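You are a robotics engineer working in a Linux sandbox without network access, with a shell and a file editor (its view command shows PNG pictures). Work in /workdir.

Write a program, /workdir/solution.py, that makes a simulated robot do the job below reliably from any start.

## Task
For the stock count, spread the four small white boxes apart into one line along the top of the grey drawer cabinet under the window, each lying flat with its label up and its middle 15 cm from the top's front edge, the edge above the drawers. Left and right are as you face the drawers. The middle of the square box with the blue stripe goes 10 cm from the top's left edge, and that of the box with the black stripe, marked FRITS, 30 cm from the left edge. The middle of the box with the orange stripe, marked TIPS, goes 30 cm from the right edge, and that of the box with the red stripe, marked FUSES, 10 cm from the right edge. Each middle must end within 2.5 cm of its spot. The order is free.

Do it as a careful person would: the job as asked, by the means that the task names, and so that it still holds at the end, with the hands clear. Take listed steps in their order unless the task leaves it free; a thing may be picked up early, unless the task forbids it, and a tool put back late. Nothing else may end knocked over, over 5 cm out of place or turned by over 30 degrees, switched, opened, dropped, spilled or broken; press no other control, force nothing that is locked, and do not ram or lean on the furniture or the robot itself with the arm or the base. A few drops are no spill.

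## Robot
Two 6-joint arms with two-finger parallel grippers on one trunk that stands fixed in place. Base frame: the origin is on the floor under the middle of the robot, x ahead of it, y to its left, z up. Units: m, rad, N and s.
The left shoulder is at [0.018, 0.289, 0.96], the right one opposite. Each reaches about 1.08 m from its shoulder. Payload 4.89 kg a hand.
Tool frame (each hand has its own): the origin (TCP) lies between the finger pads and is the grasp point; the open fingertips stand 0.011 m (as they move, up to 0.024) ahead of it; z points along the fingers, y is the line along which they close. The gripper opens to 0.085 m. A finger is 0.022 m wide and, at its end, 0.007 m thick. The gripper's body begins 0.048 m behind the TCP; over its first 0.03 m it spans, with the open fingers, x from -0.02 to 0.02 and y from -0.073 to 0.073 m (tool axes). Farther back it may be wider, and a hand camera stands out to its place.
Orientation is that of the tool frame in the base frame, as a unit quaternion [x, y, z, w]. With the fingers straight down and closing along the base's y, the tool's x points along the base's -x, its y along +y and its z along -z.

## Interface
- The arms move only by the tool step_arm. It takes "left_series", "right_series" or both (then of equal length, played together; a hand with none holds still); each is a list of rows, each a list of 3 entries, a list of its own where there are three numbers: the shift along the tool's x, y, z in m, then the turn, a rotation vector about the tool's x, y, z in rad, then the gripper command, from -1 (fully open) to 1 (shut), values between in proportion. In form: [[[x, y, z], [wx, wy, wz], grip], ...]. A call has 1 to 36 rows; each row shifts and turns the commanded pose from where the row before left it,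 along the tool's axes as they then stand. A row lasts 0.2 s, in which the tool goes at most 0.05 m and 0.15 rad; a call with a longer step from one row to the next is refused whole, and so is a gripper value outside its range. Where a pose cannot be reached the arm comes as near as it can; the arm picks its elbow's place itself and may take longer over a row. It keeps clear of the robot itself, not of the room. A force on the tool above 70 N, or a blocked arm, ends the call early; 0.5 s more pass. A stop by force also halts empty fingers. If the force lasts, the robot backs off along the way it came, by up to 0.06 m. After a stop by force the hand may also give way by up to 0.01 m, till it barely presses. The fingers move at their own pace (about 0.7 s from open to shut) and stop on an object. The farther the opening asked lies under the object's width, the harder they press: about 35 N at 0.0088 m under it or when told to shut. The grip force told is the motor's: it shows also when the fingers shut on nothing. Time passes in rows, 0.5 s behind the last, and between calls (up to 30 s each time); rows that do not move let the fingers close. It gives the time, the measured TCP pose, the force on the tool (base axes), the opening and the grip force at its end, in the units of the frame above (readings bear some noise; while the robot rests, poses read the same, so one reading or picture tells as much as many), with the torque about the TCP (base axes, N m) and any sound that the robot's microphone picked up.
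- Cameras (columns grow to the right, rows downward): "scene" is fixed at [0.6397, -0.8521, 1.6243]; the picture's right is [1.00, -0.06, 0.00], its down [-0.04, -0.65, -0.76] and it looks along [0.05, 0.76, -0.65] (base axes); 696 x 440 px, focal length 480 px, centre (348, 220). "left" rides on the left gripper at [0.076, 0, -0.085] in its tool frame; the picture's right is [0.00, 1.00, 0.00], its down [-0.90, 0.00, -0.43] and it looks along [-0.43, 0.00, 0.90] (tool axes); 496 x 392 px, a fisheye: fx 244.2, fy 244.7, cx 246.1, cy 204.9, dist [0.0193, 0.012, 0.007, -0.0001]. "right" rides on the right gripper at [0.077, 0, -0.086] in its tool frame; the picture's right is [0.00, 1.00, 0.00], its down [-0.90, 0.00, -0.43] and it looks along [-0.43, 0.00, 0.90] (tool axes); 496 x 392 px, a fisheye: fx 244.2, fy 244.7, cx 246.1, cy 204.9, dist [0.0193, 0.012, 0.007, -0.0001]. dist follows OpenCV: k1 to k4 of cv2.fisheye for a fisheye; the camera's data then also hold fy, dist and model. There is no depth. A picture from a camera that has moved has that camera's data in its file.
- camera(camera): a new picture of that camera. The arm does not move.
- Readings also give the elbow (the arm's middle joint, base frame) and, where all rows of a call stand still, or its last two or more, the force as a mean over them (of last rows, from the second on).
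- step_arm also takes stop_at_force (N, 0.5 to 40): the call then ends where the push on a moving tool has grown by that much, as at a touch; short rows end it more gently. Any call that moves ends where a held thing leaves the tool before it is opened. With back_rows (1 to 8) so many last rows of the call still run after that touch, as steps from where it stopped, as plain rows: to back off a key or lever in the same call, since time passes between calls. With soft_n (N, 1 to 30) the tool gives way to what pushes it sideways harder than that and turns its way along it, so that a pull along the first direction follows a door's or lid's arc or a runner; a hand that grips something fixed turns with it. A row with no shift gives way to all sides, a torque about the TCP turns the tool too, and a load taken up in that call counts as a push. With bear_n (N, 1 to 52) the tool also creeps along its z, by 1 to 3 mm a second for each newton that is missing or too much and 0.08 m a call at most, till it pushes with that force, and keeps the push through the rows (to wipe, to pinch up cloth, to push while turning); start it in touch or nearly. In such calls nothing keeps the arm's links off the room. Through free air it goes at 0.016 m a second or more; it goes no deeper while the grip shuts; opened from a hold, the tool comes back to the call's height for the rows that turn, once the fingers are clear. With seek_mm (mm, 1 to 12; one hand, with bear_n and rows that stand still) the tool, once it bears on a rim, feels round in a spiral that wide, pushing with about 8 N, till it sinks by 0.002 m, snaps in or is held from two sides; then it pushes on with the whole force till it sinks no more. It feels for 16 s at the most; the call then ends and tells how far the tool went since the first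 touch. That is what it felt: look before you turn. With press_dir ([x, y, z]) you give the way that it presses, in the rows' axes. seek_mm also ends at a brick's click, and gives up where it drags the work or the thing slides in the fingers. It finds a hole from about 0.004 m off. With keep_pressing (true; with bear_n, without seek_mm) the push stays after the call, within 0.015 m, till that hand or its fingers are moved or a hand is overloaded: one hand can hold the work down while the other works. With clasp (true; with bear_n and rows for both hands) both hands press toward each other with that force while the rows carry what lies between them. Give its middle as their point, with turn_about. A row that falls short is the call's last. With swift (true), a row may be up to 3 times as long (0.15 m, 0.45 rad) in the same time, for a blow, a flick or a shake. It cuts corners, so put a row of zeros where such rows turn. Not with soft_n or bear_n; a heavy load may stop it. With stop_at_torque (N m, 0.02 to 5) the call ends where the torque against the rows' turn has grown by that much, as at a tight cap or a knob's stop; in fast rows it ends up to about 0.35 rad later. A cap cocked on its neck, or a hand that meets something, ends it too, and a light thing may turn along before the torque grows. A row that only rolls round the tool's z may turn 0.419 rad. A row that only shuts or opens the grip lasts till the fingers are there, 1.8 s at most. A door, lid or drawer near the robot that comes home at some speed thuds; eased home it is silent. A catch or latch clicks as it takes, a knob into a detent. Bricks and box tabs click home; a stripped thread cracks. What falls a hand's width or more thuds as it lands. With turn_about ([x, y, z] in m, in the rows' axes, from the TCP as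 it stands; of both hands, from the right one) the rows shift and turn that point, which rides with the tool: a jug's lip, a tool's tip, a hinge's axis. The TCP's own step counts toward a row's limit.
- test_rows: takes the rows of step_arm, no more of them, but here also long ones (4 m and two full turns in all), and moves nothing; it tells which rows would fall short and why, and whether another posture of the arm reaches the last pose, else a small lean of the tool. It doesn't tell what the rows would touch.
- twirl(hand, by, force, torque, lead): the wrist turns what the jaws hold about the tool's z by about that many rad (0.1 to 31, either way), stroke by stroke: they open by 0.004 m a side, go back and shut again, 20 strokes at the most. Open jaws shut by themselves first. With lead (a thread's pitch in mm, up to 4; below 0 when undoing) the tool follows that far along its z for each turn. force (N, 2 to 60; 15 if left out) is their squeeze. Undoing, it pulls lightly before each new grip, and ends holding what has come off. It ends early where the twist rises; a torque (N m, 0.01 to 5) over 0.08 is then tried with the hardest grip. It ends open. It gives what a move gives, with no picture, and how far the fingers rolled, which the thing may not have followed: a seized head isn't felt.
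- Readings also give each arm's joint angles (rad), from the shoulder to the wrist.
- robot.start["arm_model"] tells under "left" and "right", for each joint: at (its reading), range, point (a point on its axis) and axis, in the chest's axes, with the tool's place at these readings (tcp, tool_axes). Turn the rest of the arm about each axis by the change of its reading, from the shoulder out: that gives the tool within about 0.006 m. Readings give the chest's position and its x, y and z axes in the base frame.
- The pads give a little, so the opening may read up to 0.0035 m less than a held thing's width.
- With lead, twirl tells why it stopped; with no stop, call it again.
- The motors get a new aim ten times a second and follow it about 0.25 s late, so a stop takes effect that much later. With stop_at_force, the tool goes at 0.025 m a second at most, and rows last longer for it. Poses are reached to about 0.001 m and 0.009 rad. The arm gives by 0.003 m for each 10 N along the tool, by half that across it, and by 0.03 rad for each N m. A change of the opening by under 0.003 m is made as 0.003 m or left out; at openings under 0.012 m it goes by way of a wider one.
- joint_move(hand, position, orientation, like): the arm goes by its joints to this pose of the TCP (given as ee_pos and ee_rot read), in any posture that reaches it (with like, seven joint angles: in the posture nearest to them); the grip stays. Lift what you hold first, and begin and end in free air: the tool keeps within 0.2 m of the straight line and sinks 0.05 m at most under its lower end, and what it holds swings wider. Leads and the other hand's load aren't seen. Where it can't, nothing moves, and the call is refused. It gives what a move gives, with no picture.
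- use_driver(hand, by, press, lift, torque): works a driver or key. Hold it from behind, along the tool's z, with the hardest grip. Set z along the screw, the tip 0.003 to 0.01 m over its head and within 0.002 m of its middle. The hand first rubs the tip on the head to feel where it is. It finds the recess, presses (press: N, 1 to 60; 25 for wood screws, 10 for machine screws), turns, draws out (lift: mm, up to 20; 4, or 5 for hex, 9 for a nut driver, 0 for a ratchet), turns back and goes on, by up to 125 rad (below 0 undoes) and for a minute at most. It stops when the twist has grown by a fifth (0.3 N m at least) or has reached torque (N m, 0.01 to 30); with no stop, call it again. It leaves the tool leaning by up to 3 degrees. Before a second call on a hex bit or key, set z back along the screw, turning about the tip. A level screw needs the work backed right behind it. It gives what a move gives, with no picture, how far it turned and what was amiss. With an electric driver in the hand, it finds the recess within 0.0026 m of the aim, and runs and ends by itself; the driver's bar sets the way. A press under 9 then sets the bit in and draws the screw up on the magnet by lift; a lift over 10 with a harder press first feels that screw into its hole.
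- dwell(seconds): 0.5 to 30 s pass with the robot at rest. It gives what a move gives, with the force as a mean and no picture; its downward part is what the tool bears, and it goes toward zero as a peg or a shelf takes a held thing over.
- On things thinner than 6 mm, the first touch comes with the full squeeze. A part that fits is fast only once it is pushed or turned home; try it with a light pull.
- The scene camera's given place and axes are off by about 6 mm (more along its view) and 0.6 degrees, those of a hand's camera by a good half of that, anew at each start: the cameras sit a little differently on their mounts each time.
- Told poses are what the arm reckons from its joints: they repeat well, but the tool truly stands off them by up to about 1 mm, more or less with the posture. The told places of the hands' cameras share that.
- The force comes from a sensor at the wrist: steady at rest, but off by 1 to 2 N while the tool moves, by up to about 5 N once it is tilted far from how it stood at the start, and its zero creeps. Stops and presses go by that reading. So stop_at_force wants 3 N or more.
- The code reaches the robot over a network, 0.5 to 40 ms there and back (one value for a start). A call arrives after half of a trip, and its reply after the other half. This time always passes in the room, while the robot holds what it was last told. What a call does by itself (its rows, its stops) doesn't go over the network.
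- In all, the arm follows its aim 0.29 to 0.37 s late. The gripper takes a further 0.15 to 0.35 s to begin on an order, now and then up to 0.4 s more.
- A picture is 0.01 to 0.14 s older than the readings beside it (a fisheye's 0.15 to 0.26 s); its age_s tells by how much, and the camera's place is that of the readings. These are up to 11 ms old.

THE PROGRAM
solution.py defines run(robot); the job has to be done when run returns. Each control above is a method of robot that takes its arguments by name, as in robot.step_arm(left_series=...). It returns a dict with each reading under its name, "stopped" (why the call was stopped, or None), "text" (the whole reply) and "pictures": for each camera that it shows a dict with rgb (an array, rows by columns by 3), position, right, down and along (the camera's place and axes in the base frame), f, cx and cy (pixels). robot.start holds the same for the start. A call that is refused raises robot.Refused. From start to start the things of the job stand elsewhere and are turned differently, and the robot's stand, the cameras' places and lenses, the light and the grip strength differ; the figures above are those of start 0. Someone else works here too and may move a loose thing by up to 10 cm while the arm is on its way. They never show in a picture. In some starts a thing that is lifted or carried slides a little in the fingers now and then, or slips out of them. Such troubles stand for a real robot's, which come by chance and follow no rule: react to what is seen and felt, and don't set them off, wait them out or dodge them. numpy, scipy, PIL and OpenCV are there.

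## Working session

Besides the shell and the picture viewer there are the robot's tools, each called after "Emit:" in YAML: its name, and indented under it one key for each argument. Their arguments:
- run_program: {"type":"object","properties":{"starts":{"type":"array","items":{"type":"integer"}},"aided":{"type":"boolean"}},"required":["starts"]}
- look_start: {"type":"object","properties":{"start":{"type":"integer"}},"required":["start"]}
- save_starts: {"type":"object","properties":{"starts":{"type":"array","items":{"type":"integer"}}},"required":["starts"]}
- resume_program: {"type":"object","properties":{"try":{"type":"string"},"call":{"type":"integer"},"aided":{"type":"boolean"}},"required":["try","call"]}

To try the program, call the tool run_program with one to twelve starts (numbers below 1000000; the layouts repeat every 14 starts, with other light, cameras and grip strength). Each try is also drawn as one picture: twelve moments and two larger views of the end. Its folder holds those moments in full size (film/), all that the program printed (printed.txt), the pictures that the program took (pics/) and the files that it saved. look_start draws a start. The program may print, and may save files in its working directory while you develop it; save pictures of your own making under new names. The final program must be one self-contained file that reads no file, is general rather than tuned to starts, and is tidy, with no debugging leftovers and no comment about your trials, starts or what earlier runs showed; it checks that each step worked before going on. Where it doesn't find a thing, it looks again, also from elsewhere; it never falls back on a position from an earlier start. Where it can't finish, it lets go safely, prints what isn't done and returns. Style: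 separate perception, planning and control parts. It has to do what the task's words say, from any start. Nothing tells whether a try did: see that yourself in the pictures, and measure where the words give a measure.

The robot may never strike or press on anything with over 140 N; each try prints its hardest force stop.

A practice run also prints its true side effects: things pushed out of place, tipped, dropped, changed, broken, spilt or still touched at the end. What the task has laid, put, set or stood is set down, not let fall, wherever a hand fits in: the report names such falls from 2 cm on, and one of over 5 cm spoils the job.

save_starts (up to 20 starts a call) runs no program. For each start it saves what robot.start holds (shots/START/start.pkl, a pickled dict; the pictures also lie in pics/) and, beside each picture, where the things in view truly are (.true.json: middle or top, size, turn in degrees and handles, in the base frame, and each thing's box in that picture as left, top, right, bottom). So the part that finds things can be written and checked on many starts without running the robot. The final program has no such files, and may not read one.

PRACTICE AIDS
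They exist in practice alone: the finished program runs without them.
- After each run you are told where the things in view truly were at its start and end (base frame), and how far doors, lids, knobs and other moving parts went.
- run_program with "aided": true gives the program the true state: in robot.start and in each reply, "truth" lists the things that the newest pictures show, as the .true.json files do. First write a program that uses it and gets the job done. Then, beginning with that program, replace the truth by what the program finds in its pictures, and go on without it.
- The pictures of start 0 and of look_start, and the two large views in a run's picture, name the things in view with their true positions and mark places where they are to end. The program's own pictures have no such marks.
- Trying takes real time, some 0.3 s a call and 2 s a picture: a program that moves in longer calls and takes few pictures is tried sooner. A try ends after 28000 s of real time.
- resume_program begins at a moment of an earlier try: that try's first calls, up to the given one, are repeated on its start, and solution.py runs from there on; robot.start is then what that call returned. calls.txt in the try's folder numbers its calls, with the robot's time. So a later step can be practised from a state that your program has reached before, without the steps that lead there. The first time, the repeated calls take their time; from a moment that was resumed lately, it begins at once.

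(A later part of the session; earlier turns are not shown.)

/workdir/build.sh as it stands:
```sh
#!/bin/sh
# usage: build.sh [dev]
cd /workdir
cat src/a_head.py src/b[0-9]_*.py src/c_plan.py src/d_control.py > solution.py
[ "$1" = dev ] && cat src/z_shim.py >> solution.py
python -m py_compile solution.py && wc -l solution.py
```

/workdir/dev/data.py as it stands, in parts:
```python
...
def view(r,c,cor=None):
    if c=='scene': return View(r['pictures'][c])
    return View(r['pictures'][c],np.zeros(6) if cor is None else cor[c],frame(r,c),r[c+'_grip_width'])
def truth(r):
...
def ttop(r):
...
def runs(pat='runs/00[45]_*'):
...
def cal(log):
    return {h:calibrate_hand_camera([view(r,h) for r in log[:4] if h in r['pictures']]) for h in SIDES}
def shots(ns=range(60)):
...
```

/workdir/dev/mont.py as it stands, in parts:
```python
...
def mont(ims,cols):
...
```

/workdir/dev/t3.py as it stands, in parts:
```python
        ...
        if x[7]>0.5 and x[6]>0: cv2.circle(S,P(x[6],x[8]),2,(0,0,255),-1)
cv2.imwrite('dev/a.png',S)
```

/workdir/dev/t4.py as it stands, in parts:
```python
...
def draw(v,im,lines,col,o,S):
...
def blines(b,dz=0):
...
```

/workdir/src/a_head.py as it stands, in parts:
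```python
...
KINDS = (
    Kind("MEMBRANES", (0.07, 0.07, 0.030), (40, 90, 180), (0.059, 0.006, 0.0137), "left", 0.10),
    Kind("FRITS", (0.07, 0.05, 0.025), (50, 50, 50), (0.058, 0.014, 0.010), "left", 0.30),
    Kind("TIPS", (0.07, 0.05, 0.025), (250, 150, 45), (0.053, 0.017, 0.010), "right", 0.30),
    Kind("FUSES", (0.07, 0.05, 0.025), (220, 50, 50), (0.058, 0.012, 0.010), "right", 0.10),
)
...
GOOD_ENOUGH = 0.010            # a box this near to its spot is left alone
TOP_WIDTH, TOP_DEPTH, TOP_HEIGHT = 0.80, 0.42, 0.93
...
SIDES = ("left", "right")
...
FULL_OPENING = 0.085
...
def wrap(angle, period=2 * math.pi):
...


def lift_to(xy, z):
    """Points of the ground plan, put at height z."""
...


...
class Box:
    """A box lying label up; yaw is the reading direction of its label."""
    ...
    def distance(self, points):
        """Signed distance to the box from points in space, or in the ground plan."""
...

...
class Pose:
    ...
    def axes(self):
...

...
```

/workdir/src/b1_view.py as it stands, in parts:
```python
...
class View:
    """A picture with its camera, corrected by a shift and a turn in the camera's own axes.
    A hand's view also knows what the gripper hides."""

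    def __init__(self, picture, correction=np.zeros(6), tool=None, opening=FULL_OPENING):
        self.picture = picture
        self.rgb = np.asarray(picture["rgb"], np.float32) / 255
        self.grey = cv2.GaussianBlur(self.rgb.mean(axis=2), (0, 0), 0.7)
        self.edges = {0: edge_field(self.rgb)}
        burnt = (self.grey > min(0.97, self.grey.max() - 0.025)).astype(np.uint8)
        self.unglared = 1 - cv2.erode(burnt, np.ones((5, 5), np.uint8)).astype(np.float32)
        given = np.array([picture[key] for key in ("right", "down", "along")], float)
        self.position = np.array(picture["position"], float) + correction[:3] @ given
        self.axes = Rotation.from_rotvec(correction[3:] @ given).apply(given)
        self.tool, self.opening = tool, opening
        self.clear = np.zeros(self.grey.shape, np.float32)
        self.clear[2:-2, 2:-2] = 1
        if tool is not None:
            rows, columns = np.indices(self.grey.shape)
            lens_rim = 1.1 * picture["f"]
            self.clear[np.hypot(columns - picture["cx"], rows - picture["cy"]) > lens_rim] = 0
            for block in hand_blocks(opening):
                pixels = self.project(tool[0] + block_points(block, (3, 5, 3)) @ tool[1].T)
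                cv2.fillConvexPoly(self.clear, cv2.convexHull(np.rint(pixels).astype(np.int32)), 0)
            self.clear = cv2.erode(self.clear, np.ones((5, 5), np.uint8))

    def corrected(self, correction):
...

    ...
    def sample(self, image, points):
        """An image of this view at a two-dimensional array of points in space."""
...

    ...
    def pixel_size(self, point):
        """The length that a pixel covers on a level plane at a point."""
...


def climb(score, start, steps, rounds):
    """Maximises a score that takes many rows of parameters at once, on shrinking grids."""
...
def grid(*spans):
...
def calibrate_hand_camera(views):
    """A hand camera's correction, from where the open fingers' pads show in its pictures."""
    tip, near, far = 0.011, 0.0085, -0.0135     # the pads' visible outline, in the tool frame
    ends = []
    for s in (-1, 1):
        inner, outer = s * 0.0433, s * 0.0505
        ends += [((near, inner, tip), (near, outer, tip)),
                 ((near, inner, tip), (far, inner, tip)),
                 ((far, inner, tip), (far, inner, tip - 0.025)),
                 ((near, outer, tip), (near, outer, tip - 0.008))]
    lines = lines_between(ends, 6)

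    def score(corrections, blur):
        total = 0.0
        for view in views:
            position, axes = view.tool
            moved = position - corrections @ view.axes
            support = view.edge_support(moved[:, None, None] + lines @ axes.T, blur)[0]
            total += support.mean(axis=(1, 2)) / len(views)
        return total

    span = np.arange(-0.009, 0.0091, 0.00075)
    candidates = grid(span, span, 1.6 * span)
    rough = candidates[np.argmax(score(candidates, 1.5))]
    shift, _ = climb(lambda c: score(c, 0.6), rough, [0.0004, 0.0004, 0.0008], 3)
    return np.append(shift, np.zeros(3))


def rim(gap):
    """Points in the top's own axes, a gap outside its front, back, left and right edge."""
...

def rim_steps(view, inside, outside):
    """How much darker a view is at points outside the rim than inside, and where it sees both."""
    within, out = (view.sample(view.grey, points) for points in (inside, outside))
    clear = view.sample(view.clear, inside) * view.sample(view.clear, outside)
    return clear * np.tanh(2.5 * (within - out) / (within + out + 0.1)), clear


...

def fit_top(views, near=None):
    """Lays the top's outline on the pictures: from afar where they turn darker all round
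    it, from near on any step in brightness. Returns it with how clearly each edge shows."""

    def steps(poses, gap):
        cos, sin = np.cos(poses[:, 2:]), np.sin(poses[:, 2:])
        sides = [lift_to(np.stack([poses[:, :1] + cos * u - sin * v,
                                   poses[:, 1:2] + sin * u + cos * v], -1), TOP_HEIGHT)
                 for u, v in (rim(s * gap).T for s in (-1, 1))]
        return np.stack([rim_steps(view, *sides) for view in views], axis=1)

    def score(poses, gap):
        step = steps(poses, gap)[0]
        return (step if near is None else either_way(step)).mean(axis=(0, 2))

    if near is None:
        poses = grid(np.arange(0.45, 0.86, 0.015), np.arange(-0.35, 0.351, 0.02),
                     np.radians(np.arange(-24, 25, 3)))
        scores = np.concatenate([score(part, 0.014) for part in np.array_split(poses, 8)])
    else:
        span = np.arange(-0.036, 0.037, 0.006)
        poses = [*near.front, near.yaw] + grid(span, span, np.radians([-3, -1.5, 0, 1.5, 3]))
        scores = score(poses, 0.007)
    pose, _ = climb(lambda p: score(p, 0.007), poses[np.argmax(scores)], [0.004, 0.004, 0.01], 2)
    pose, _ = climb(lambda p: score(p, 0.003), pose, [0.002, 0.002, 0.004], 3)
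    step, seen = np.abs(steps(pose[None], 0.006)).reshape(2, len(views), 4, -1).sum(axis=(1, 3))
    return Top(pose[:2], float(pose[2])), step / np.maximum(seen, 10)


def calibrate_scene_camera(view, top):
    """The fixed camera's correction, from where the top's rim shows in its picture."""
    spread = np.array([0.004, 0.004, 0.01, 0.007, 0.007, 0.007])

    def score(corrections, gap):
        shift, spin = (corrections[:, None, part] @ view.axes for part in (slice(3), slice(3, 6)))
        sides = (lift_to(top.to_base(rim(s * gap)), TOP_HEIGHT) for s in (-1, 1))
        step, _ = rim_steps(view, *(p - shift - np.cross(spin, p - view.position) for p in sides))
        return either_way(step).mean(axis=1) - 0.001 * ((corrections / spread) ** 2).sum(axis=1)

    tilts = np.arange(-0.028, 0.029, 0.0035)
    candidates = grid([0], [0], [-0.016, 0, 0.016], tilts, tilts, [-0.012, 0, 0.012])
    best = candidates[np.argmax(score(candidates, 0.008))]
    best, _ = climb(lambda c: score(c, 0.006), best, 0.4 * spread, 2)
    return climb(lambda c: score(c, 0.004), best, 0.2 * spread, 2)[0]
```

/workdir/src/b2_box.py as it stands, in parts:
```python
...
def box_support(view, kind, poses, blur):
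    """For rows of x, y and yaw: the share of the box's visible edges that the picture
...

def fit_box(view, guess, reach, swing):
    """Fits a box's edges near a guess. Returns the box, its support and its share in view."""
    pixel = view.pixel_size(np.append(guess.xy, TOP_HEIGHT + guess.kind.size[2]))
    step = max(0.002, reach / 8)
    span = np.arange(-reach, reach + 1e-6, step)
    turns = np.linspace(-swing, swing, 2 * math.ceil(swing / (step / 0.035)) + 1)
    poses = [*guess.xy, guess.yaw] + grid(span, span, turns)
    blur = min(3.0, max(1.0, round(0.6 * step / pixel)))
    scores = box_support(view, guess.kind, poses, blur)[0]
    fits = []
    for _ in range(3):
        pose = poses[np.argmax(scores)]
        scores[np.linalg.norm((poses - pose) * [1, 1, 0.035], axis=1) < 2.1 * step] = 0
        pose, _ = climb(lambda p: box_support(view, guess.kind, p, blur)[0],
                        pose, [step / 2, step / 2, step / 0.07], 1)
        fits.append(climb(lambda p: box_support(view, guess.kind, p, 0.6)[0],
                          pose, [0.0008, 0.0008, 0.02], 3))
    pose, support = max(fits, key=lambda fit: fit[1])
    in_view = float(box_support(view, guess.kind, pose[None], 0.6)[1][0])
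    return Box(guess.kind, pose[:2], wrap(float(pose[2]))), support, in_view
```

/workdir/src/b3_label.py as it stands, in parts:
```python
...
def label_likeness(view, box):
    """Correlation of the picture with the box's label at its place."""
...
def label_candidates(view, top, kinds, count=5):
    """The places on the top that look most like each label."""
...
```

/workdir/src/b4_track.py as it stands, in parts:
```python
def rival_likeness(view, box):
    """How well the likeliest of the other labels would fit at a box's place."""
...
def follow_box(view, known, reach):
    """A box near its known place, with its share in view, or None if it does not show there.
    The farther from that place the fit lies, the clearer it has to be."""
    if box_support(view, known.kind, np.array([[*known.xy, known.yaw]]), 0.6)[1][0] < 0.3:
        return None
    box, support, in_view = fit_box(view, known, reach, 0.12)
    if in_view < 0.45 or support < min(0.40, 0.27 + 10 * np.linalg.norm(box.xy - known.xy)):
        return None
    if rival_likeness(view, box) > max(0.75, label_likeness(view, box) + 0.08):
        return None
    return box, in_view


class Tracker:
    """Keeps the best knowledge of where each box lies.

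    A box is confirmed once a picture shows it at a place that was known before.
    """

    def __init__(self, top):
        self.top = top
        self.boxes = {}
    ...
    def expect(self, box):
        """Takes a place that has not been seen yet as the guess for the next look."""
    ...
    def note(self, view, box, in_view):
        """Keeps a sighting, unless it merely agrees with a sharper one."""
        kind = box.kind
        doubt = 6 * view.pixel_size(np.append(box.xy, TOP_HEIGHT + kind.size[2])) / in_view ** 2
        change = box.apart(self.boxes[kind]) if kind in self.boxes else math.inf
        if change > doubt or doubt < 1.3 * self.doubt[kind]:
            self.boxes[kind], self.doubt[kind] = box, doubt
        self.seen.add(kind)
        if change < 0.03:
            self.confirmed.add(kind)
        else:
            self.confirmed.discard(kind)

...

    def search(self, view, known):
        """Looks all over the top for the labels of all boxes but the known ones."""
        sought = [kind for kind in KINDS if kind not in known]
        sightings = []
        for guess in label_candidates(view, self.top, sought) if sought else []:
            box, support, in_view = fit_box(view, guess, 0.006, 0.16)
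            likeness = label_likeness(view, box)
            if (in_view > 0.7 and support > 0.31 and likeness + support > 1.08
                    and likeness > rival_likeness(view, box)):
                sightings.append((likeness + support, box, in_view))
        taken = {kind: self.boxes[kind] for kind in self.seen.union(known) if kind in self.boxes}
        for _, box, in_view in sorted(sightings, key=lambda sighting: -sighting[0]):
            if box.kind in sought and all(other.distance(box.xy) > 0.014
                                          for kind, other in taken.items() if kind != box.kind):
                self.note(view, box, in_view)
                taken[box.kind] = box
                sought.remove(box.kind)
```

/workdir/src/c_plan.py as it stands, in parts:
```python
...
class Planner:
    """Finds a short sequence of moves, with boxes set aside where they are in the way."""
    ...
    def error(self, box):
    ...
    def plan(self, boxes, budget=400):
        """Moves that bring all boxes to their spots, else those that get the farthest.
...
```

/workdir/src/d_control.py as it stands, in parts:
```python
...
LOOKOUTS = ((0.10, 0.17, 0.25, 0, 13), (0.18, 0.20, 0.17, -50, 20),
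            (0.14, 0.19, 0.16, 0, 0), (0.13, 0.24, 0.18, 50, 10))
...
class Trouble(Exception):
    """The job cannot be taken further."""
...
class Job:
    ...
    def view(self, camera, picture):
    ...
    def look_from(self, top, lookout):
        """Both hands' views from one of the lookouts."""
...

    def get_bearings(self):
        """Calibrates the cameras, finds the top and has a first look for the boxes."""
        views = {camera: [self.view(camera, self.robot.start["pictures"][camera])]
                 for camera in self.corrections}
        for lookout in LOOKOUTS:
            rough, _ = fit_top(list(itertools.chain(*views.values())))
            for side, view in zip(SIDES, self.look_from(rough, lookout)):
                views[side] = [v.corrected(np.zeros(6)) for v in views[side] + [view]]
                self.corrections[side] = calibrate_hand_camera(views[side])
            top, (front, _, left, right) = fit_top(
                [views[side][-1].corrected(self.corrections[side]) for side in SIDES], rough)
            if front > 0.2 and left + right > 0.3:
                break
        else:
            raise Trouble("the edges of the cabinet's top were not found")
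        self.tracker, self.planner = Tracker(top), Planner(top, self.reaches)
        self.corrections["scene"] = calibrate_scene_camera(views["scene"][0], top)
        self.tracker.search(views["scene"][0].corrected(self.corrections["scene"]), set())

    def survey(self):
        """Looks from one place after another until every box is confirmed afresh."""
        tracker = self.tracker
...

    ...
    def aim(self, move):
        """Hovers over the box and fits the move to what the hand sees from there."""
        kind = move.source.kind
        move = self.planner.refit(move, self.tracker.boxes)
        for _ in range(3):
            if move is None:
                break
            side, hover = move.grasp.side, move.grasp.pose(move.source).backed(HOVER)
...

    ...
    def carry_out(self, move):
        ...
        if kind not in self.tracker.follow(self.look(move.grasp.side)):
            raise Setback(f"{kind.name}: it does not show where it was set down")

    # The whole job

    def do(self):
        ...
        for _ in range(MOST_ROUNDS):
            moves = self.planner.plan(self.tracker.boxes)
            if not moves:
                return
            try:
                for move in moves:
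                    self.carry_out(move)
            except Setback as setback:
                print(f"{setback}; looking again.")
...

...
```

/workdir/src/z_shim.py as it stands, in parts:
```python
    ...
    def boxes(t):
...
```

View /workdir/runs/008_start100/film.png

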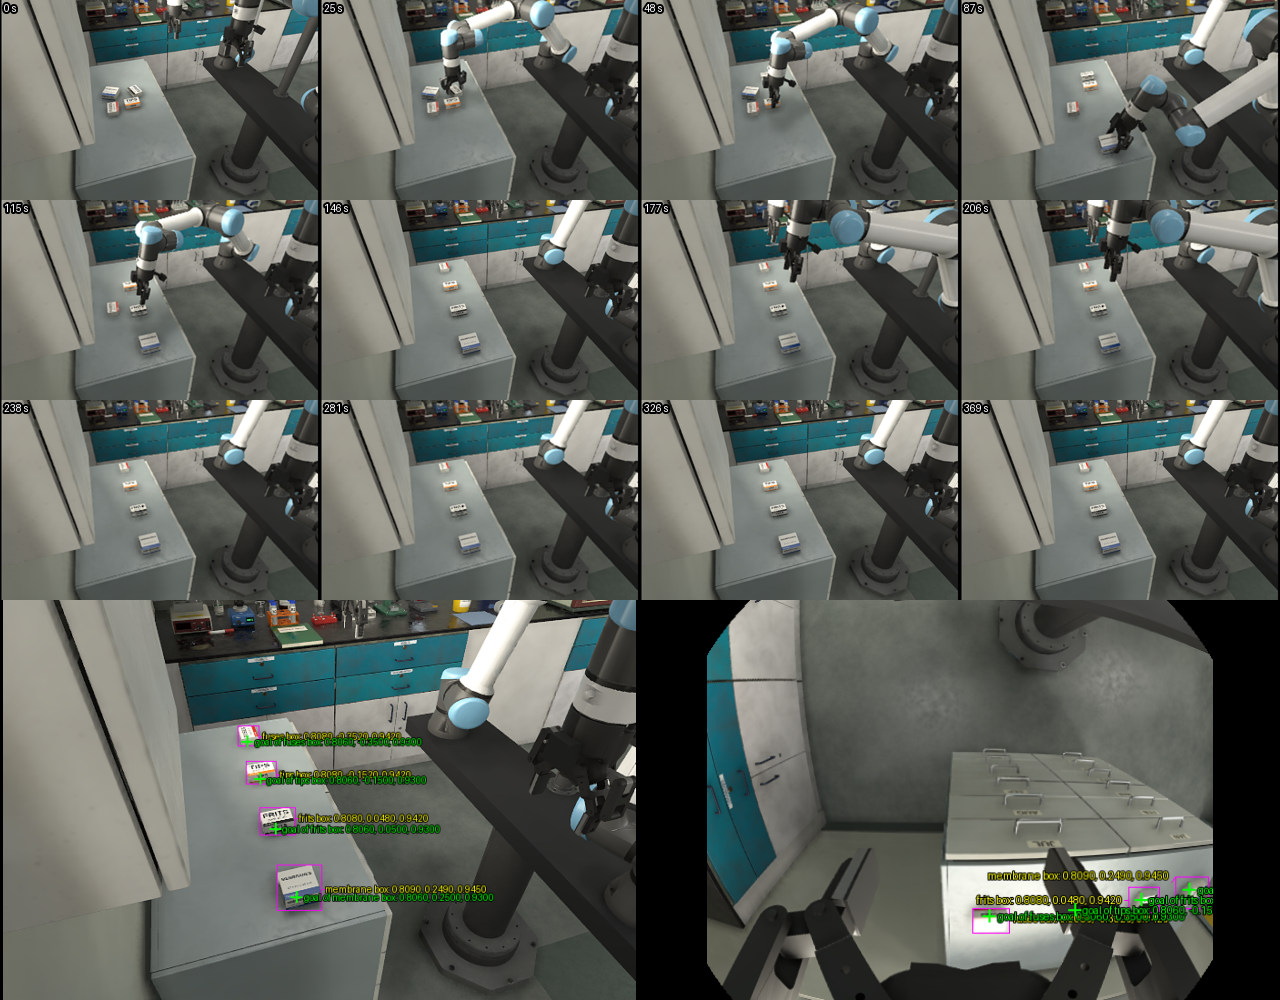

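```bash
cd /workdir && cut -c1-170 runs/008_start102/out.txt | grep -B6 -A3 'does not show'; cat > dev/t8.py <<'EOF'
from dev.data import *
np.set_printoptions(precision=1,suppress=True,linewidth=200)
def common_shift(boxes, views):
    span = np.arange(-0.045, 0.046, 0.003)
    def score(shifts, blur):
        return sum(box_support(view, box.kind, np.pad(shifts, ((0, 0), (0, 1))) + [*box.xy, box.yaw], blur)[0] for box in boxes for view in views)
    shifts = grid(span, span)
    return climb(lambda s: score(s, 1.0), shifts[np.argmax(score(shifts, 2.0))], [0.002, 0.002], 2)
def job(a):
    d,log=a;cor=cal(log);T=ttop(log[0]);v=view(log[0],'scene');tk=Tracker(T);tk.search(v,set())
    s,sc=common_shift(list(tk.boxes.values()),[view(r,list(r['pictures'])[0],cor) for r in log[2:4]])
    tr=truth(log[0]);e0=np.mean([b.xy+s-tr[k][0].xy for k,b in tk.boxes.items()],0)
    v=View(log[-1]['pictures']['scene'],np.append(v.axes@np.append(s,0),np.zeros(3)))
    return f"{d[-7:]} {len(tk.boxes)} {s*1000} {sc:.1f} {e0*1000} "+' '.join(str((fit_box(v,b,0.02,0.03)[0].xy-b.xy)*1000) for k,(b,_,_) in truth(log[-1]).items())
from multiprocessing import Pool
cv2.setNumThreads(1)
print('\n'.join(Pool(2).map(job,list(runs()))))
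EOF
python -m dev.t8
```

```text
   [11] carry_out [-0.2  0.2]
   [12] aim ('FUSES', 'right', 2, 27, 0.0, np.float64(1.13), array([ 0. , -2.6]), array([ 0.812, -0.35 ]))
   [13] pick_up 0.05
   [stop] 80.8 stopped in row 13 (right hand): the force on the tool changed by as much as was asked; the
   [13] lower (np.True_, array([ 0.9, -0.3,  0.1]))
   [14] carry_out raised
FUSES: it does not show where it was set down; looking again.
   [17] survey MEM(0.924 -0.082 179) TIP(0.807 0.148 -179) FUS(0.813 -0.351 -179) FRI(0.810 0.048 -179)
   [18] aim ('TIPS', 'left', 2, 27, 0.0, np.float64(1.37), array([0.8, 0.4]), array([ 0.811, -0.15 ]))
   [19] pick_up 0.0489
_start0 4 [ 2. -1.] 2.8 [ 0.1 -1.3] [-1.  -4.2] [2.3 2.7] [ 0.  -3.1] [ 1.  -0.4]
_start1 4 [5. 3.] 3.1 [-0.3 -1.3] [ 1.4 -0.4] [-2.7 -0.9] [ 0. -0.] [-0.6 -0.9]
_start2 4 [13. 19.] 2.7 [-0.8 -1.9] [  0.6 -14.2] [1.6 7.5] [ 0.6 -5.6] [0.9 1.2]
_start3 4 [2. 5.] 2.8 [2.2 0.4] [2.5 0.7] [0.8 1.9] [2.3 0.8] [1.2 0.8]
_start4 4 [-18. -16.] 2.9 [-0.9  0.6] [-1.3  4. ] [-2.3 -1.9] [-1.1  1.2] [-1.5 -0.6]
_start5 4 [-13.  19.] 3.3 [2.3 0.4] [ 5.4 -7.1] [-0.9  6.5] [ 3.3 -2.1] [1.8 2.9]
_start6 4 [  7. -23.] 2.4 [-0.3 -1.5] [-2.5  6.9] [-1.  -5.8] [-1.   1.2] [-0.8 -2.9]
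_start7 4 [2. 3.] 3.1 [-0.2  0.3] [-0.2 -1.9] [1.  3.7] [ 0.2 -0.2] [1.1 0.8]
_start8 4 [1. 3.] 3.0 [-0.7 -2. ] [ 0.8 -1.9] [-1.9  0.6] [ 0.4 -1.9] [ 0.4 -1.3]
_start9 4 [ 3. -3.] 2.9 [ 1.3 -1. ] [ 2.5 -3.1] [1.6 0.4] [ 2.1 -0.7] [2.4 1.6]
start10 4 [ 12. -14.] 3.2 [-0.9 -2. ] [ 1. -6.] [-1.5  3.1] [-0.2 -3.4] [-0.9  0.4]
start11 4 [-7. -4.] 3.1 [0.3 0.9] [1.9 4.7] [-1.2  0. ] [1.9 1.2] [ 0.4 -0. ]
start12 4 [15. -4.] 3.2 [ 0.3 -1.8] [ 2.1 -3.5] [-1. -1.] [ 1.2 -1.9] [ 0.2 -2.3]
start13 4 [ -5. -19.] 2.4 [-1.  -1.2] [-4.  -6.3] [0.8 8.5] [-1.1 -4.2] [-0.  -0.6]
```

```bash
cd /workdir && python - <<'EOF'
s=open('src/b1_view.py').read()
s=s[:s.index("\n\ndef calibrate_scene_camera")]
s=s.replace('''    """A picture with its camera, corrected by a shift and a turn in the camera's own axes.
    A hand's view also knows what the gripper hides."""

    def __init__(self, picture, correction=np.zeros(6), tool=None, opening=FULL_OPENING):''','''    """A picture with its camera, whose place is corrected along its own axes.
    A hand's view also knows what the gripper hides."""

    def __init__(self, picture, correction, tool=None, opening=FULL_OPENING):''')
s=s.replace('''        given = np.array([picture[key] for key in ("right", "down", "along")], float)
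        self.position = np.array(picture["position"], float) + correction[:3] @ given
        self.axes = Rotation.from_rotvec(correction[3:] @ given).apply(given)
''','''        self.axes = np.array([picture[key] for key in ("right", "down", "along")], float)
        self.position = np.array(picture["position"], float) + correction @ self.axes
''')
s=s.replace('''    shift, _ = climb(lambda c: score(c, 0.6), rough, [0.0004, 0.0004, 0.0008], 3)
    return np.append(shift, np.zeros(3))
''','''    return climb(lambda c: score(c, 0.6), rough, [0.0004, 0.0004, 0.0008], 3)[0]
''')
i=s.index("def rim_steps");j=s.index("    if near is None:")
s=s[:i]+'''def fit_top(views, near=None):
    """Lays the top's outline on the pictures: without a guess where they turn darker all round
    it, near a guess on any step in brightness. Returns it with how clearly each edge shows."""

    def steps(poses, gap):
        """For each view, pose and point of the rim: the step, and whether it is in view."""
        cos, sin = np.cos(poses[:, 2:]), np.sin(poses[:, 2:])
        sides = [lift_to(np.stack([poses[:, :1] + cos * u - sin * v,
                                   poses[:, 1:2] + sin * u + cos * v], -1), TOP_HEIGHT)
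                 for u, v in (rim(-gap).T, rim(gap).T)]
        within, out = (np.array([view.sample(view.grey, side) for view in views]) for side in sides)
        clear = np.prod([[view.sample(view.clear, side) for view in views] for side in sides], 0)
        return clear * np.tanh(2.5 * (within - out) / (within + out + 0.1)), clear

    def score(poses, gap):
        step = steps(poses, gap)[0]
        return (step if near is None else np.maximum(step, -0.7 * step)).mean(axis=(0, 2))

'''+s[j:]
open('src/b1_view.py','w').write(s)

s=open('src/b2_box.py').read()
s+='''

def calibrate_scene_camera(scene, boxes, hand_views):
    """The fixed camera's correction: the shift that lays the boxes as it shows them on the
    boxes in the hands' views."""
    def score(shifts, blur):
        poses = np.pad(shifts, ((0, 0), (0, 1)))
        return sum(box_support(view, box.kind, poses + [*box.xy, box.yaw], blur)[0]
                   for box in boxes for view in hand_views)

    span = np.arange(-0.045, 0.046, 0.003)
    shifts = grid(span, span)
    shift, _ = climb(lambda s: score(s, 1.0), shifts[np.argmax(score(shifts, 2.0))], [0.002] * 2, 2)
    return scene.axes @ np.append(shift, 0.0)
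'''
open('src/b2_box.py','w').write(s)
s=open('dev/data.py').read()
s=s.replace("np.zeros(6) if cor","np.zeros(3) if cor").replace("View(r['pictures'][c])","View(r['pictures'][c],np.zeros(3))")
s=s.replace("return {h:calibrate_hand_camera([view(r,h) for r in log[:4] if h in r['pictures']]) for h in SIDES}","return {h:calibrate_hand_camera([view(r,h) for r in log[:4] if h in r['pictures']][:2]) for h in SIDES}")
open('dev/data.py','w').write(s)
EOF
cat > dev/show.py <<'EOF'
"""usage: show run idx[:NAME:x:y:yaw] ..."""
from dev.data import *
from dev.t4 import draw,blines
import sys
d,log=next(runs('runs/'+sys.argv[1]));cor=cal(log);ims=[]
for a in sys.argv[2:]:
    a=a.split(':');r=log[int(a[0])];c=list(r['pictures'])[0];v=view(r,c,cor)
    S=1.5 if c!='scene' else 1.2
    im=cv2.resize((255*v.rgb[...,::-1]).astype(np.uint8),None,fx=S,fy=S,interpolation=cv2.INTER_CUBIC)
    if len(a)>1:
        k=[k for k in KINDS if k.name[:3]==a[1]][0];b=Box(k,np.array([float(a[2]),float(a[3])]),np.radians(float(a[4])))
        for reach in (0.02,0.008):
            f,s,iv=fit_box(v,b,reach,0.12);print(a,reach,f.xy.round(4),round(np.degrees(f.yaw),1),'sup %.2f in %.2f like %.2f rival %.2f'%(s,iv,label_likeness(v,f),rival_likeness(v,f)))
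        draw(v,im,blines(f)[:5],(0,0,255),np.zeros(2),S)
    cv2.putText(im,a[0],(5,25),0,0.8,(0,255,0),2);ims.append(im)
cv2.imwrite('dev/a.png',mont(ims,2))
EOF
python -m dev.show 008_start102 14:FUS:0.811:-0.351:180 16:FUS:0.811:-0.351:180
```

```text
['14', 'FUS', '0.811', '-0.351', '180'] 0.02 [ 0.7952 -0.3505] 179.7 sup 0.41 in 0.47 like -0.01 rival -0.02
['14', 'FUS', '0.811', '-0.351', '180'] 0.008 [ 0.812  -0.3518] 178.1 sup 0.45 in 0.46 like 0.08 rival 0.08
['16', 'FUS', '0.811', '-0.351', '180'] 0.02 [ 0.8135 -0.351 ] -179.7 sup 0.51 in 1.00 like 0.92 rival 0.77
['16', 'FUS', '0.811', '-0.351', '180'] 0.008 [ 0.8134 -0.3508] -179.6 sup 0.51 in 1.00 like 0.92 rival 0.77
```

View /workdir/dev/a.png

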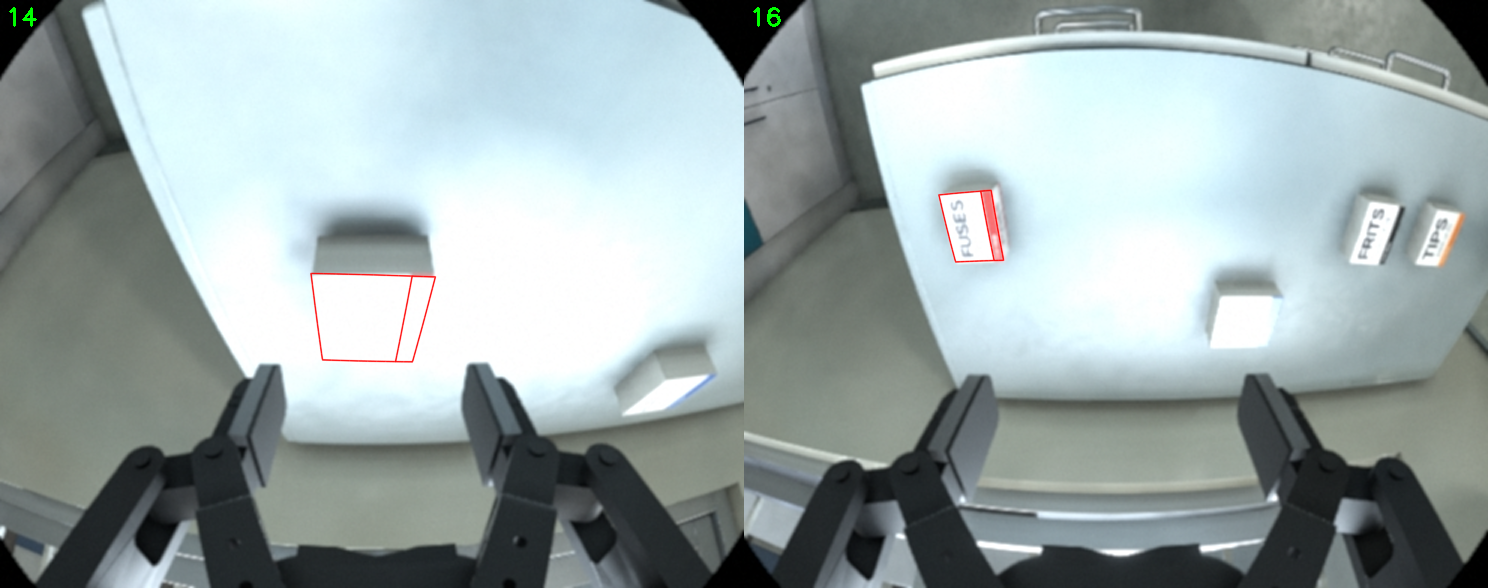

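```bash
cd /workdir && python - <<'EOF'
s=open('src/b2_box.py').read()
i=s.index("def fit_box");j=s.index("def calibrate_scene_camera")
s=s[:i]+'''def fit_box(view, guess, reach, swing):
    """Fits a box's edges near a guess. Returns the box, its support and its share in view."""
    def support(blur):
        return lambda poses: box_support(view, guess.kind, poses, blur)[0]

    pixel = view.pixel_size(np.append(guess.xy, TOP_HEIGHT + guess.kind.size[2]))
    step = max(0.002, reach / 8)
    span = np.arange(-reach, reach + 1e-6, step)
    turns = np.linspace(-swing, swing, 2 * math.ceil(swing / (step / 0.035)) + 1)
    starts = [np.append(guess.xy, guess.yaw)]
    poses = starts[0] + grid(span, span, turns)
    rough = support(min(3.0, max(1.0, round(0.6 * step / pixel))))
    scores = rough(poses)
    for _ in range(3):
        starts.append(poses[np.argmax(scores)])
        scores[np.linalg.norm((poses - starts[-1]) * [1, 1, 0.035], axis=1) < 2.1 * step] = 0
    fits = [climb(support(0.6), climb(rough, start, [step / 2, step / 2, step / 0.07], 1)[0],
                  [0.0008, 0.0008, 0.02], 3) for start in starts]
    pose, _ = max(fits, key=lambda fit: fit[1] - 2 * np.linalg.norm(fit[0][:2] - guess.xy))
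    shown, in_view = box_support(view, guess.kind, pose[None], 0.6)
    return Box(guess.kind, pose[:2], wrap(float(pose[2]))), float(shown[0]), float(in_view[0])


'''+s[j:]
open('src/b2_box.py','w').write(s)

s=open('src/b4_track.py').read()
s=s.replace("0.6)[1][0] < 0.3:","0.6)[1][0] < 0.25:").replace("in_view < 0.45 or","in_view < 0.33 or")
s=s.replace("doubt = 6 * view.pixel_size","doubt = 8 * view.pixel_size")
open('src/b4_track.py','w').write(s)

s=open('src/d_control.py').read()
s=s.replace("np.zeros(6)","np.zeros(3)")
i=s.index("    def get_bearings");j=s.index("    def survey")
s=s[:i]+'''    def find_top(self):
        """Calibrates the hands' cameras and measures the top. Returns it with their views."""
        views = {camera: [self.view(camera, self.robot.start["pictures"][camera])]
                 for camera in self.corrections}
        for lookout in LOOKOUTS:
            rough, _ = fit_top(list(itertools.chain(*views.values())))
            near = []
            for side, view in zip(SIDES, self.look_from(rough, lookout)):
                views[side].append(view.corrected(np.zeros(3)))
                self.corrections[side] = calibrate_hand_camera(views[side])
                near.append(view.corrected(self.corrections[side]))
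            top, (front, _, left, right) = fit_top(near, rough)
            if front > 0.2 and left + right > 0.3:
                return top, near
        raise Trouble("the edges of the cabinet's top were not found")

    def get_bearings(self):
        """Finds the top, has a first look for the boxes and calibrates the fixed camera on them."""
        top, hand_views = self.find_top()
        self.tracker, self.planner = Tracker(top), Planner(top, self.reaches)
        scene = self.view("scene", self.robot.start["pictures"]["scene"])
        boxes = [box for box, _ in find_boxes(scene, top, KINDS, [])]
        if len(boxes) >= 2:
            self.corrections["scene"] = calibrate_scene_camera(scene, boxes, hand_views)
        for box in boxes:
            self.tracker.expect(replace(box, xy=box.xy + (self.corrections["scene"] @ scene.axes)[:2]))

'''+s[j:]
s=s.replace('''        kind = move.source.kind
        move = self.aim(move)
        if self.planner.error(move.source) <= GOOD_ENOUGH:
            return
''','''        """Makes a move. False if a close look shows that the box is in place as it lies."""
        kind = move.source.kind
        move = self.aim(move)
        if self.planner.error(move.source) <= GOOD_ENOUGH:
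            return False
''')
s=s.replace('''it does not show where it was set down")
''','''it does not show where it was set down")
        return True
''')
s=s.replace('''            moves = self.planner.plan(self.tracker.boxes)
            if not moves:
                return
            try:
                for move in moves:
                    self.carry_out(move)
''','''            try:
                if not any([self.carry_out(move) for move in self.planner.plan(self.tracker.boxes)]):
                    return
''')
open('src/d_control.py','w').write(s)

s=open('src/b4_track.py').read()
i=s.index("    def search")
s=s[:i]+'''    def search(self, view, known):
        """Looks all over the top for all boxes but the known ones."""
        taken = [box for kind, box in self.boxes.items() if kind in self.seen]
        for box, in_view in find_boxes(view, self.top, [k for k in KINDS if k not in known], taken):
            self.note(view, box, in_view)
'''
s=s.replace('''class Tracker:''','''def find_boxes(view, top, kinds, taken):
    """The boxes of these kinds, each with its share in view, that show by label and edges
    where no other box lies."""
    sightings = []
    for guess in label_candidates(view, top, kinds) if kinds else []:
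        box, support, in_view = fit_box(view, guess, 0.006, 0.16)
        likeness = label_likeness(view, box)
        if (in_view > 0.7 and support > 0.31 and likeness + support > 1.08
                and likeness > rival_likeness(view, box)):
            sightings.append((likeness + support, box, in_view))
    found = {}
    for _, box, in_view in sorted(sightings, key=lambda sighting: -sighting[0]):
        others = [other for other in taken if other.kind != box.kind]
        others += [other for other, _ in found.values()]
        if box.kind not in found and all(other.distance(box.xy) > 0.014 for other in others):
            found[box.kind] = box, in_view
    return list(found.values())


class Tracker:''')
open('src/b4_track.py','w').write(s)
EOF
cat > dev/score.py <<'EOF'
"""Summarise runs: score.py 'runs/009_*'"""
import sys,glob,re,os
for d in sorted(glob.glob(sys.argv[1]),key=lambda d:int(d.split('start')[1])):
    t=open(d+'/out.txt').read() if os.path.exists(d+'/out.txt') else open(d+'/printed.txt').read()
    L=[l for l in t.splitlines() if not l.startswith('   ')]
    errs=[re.search(r'([\d.]+) cm',l).group(1) if 'cm' in l else '?' for l in L if l.startswith(('Done','Not done'))]
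    print(d[5:],' '.join(errs),'picks',t.count('] pick_up 0'),'surveys',t.count('] survey'),[l for l in L if l.startswith('robot time')])
    for l in L:
        if not l.startswith(('Done','robot time')): print('      ',l[:150])
EOF
./build.sh dev
```

```text
1229 solution.py
```

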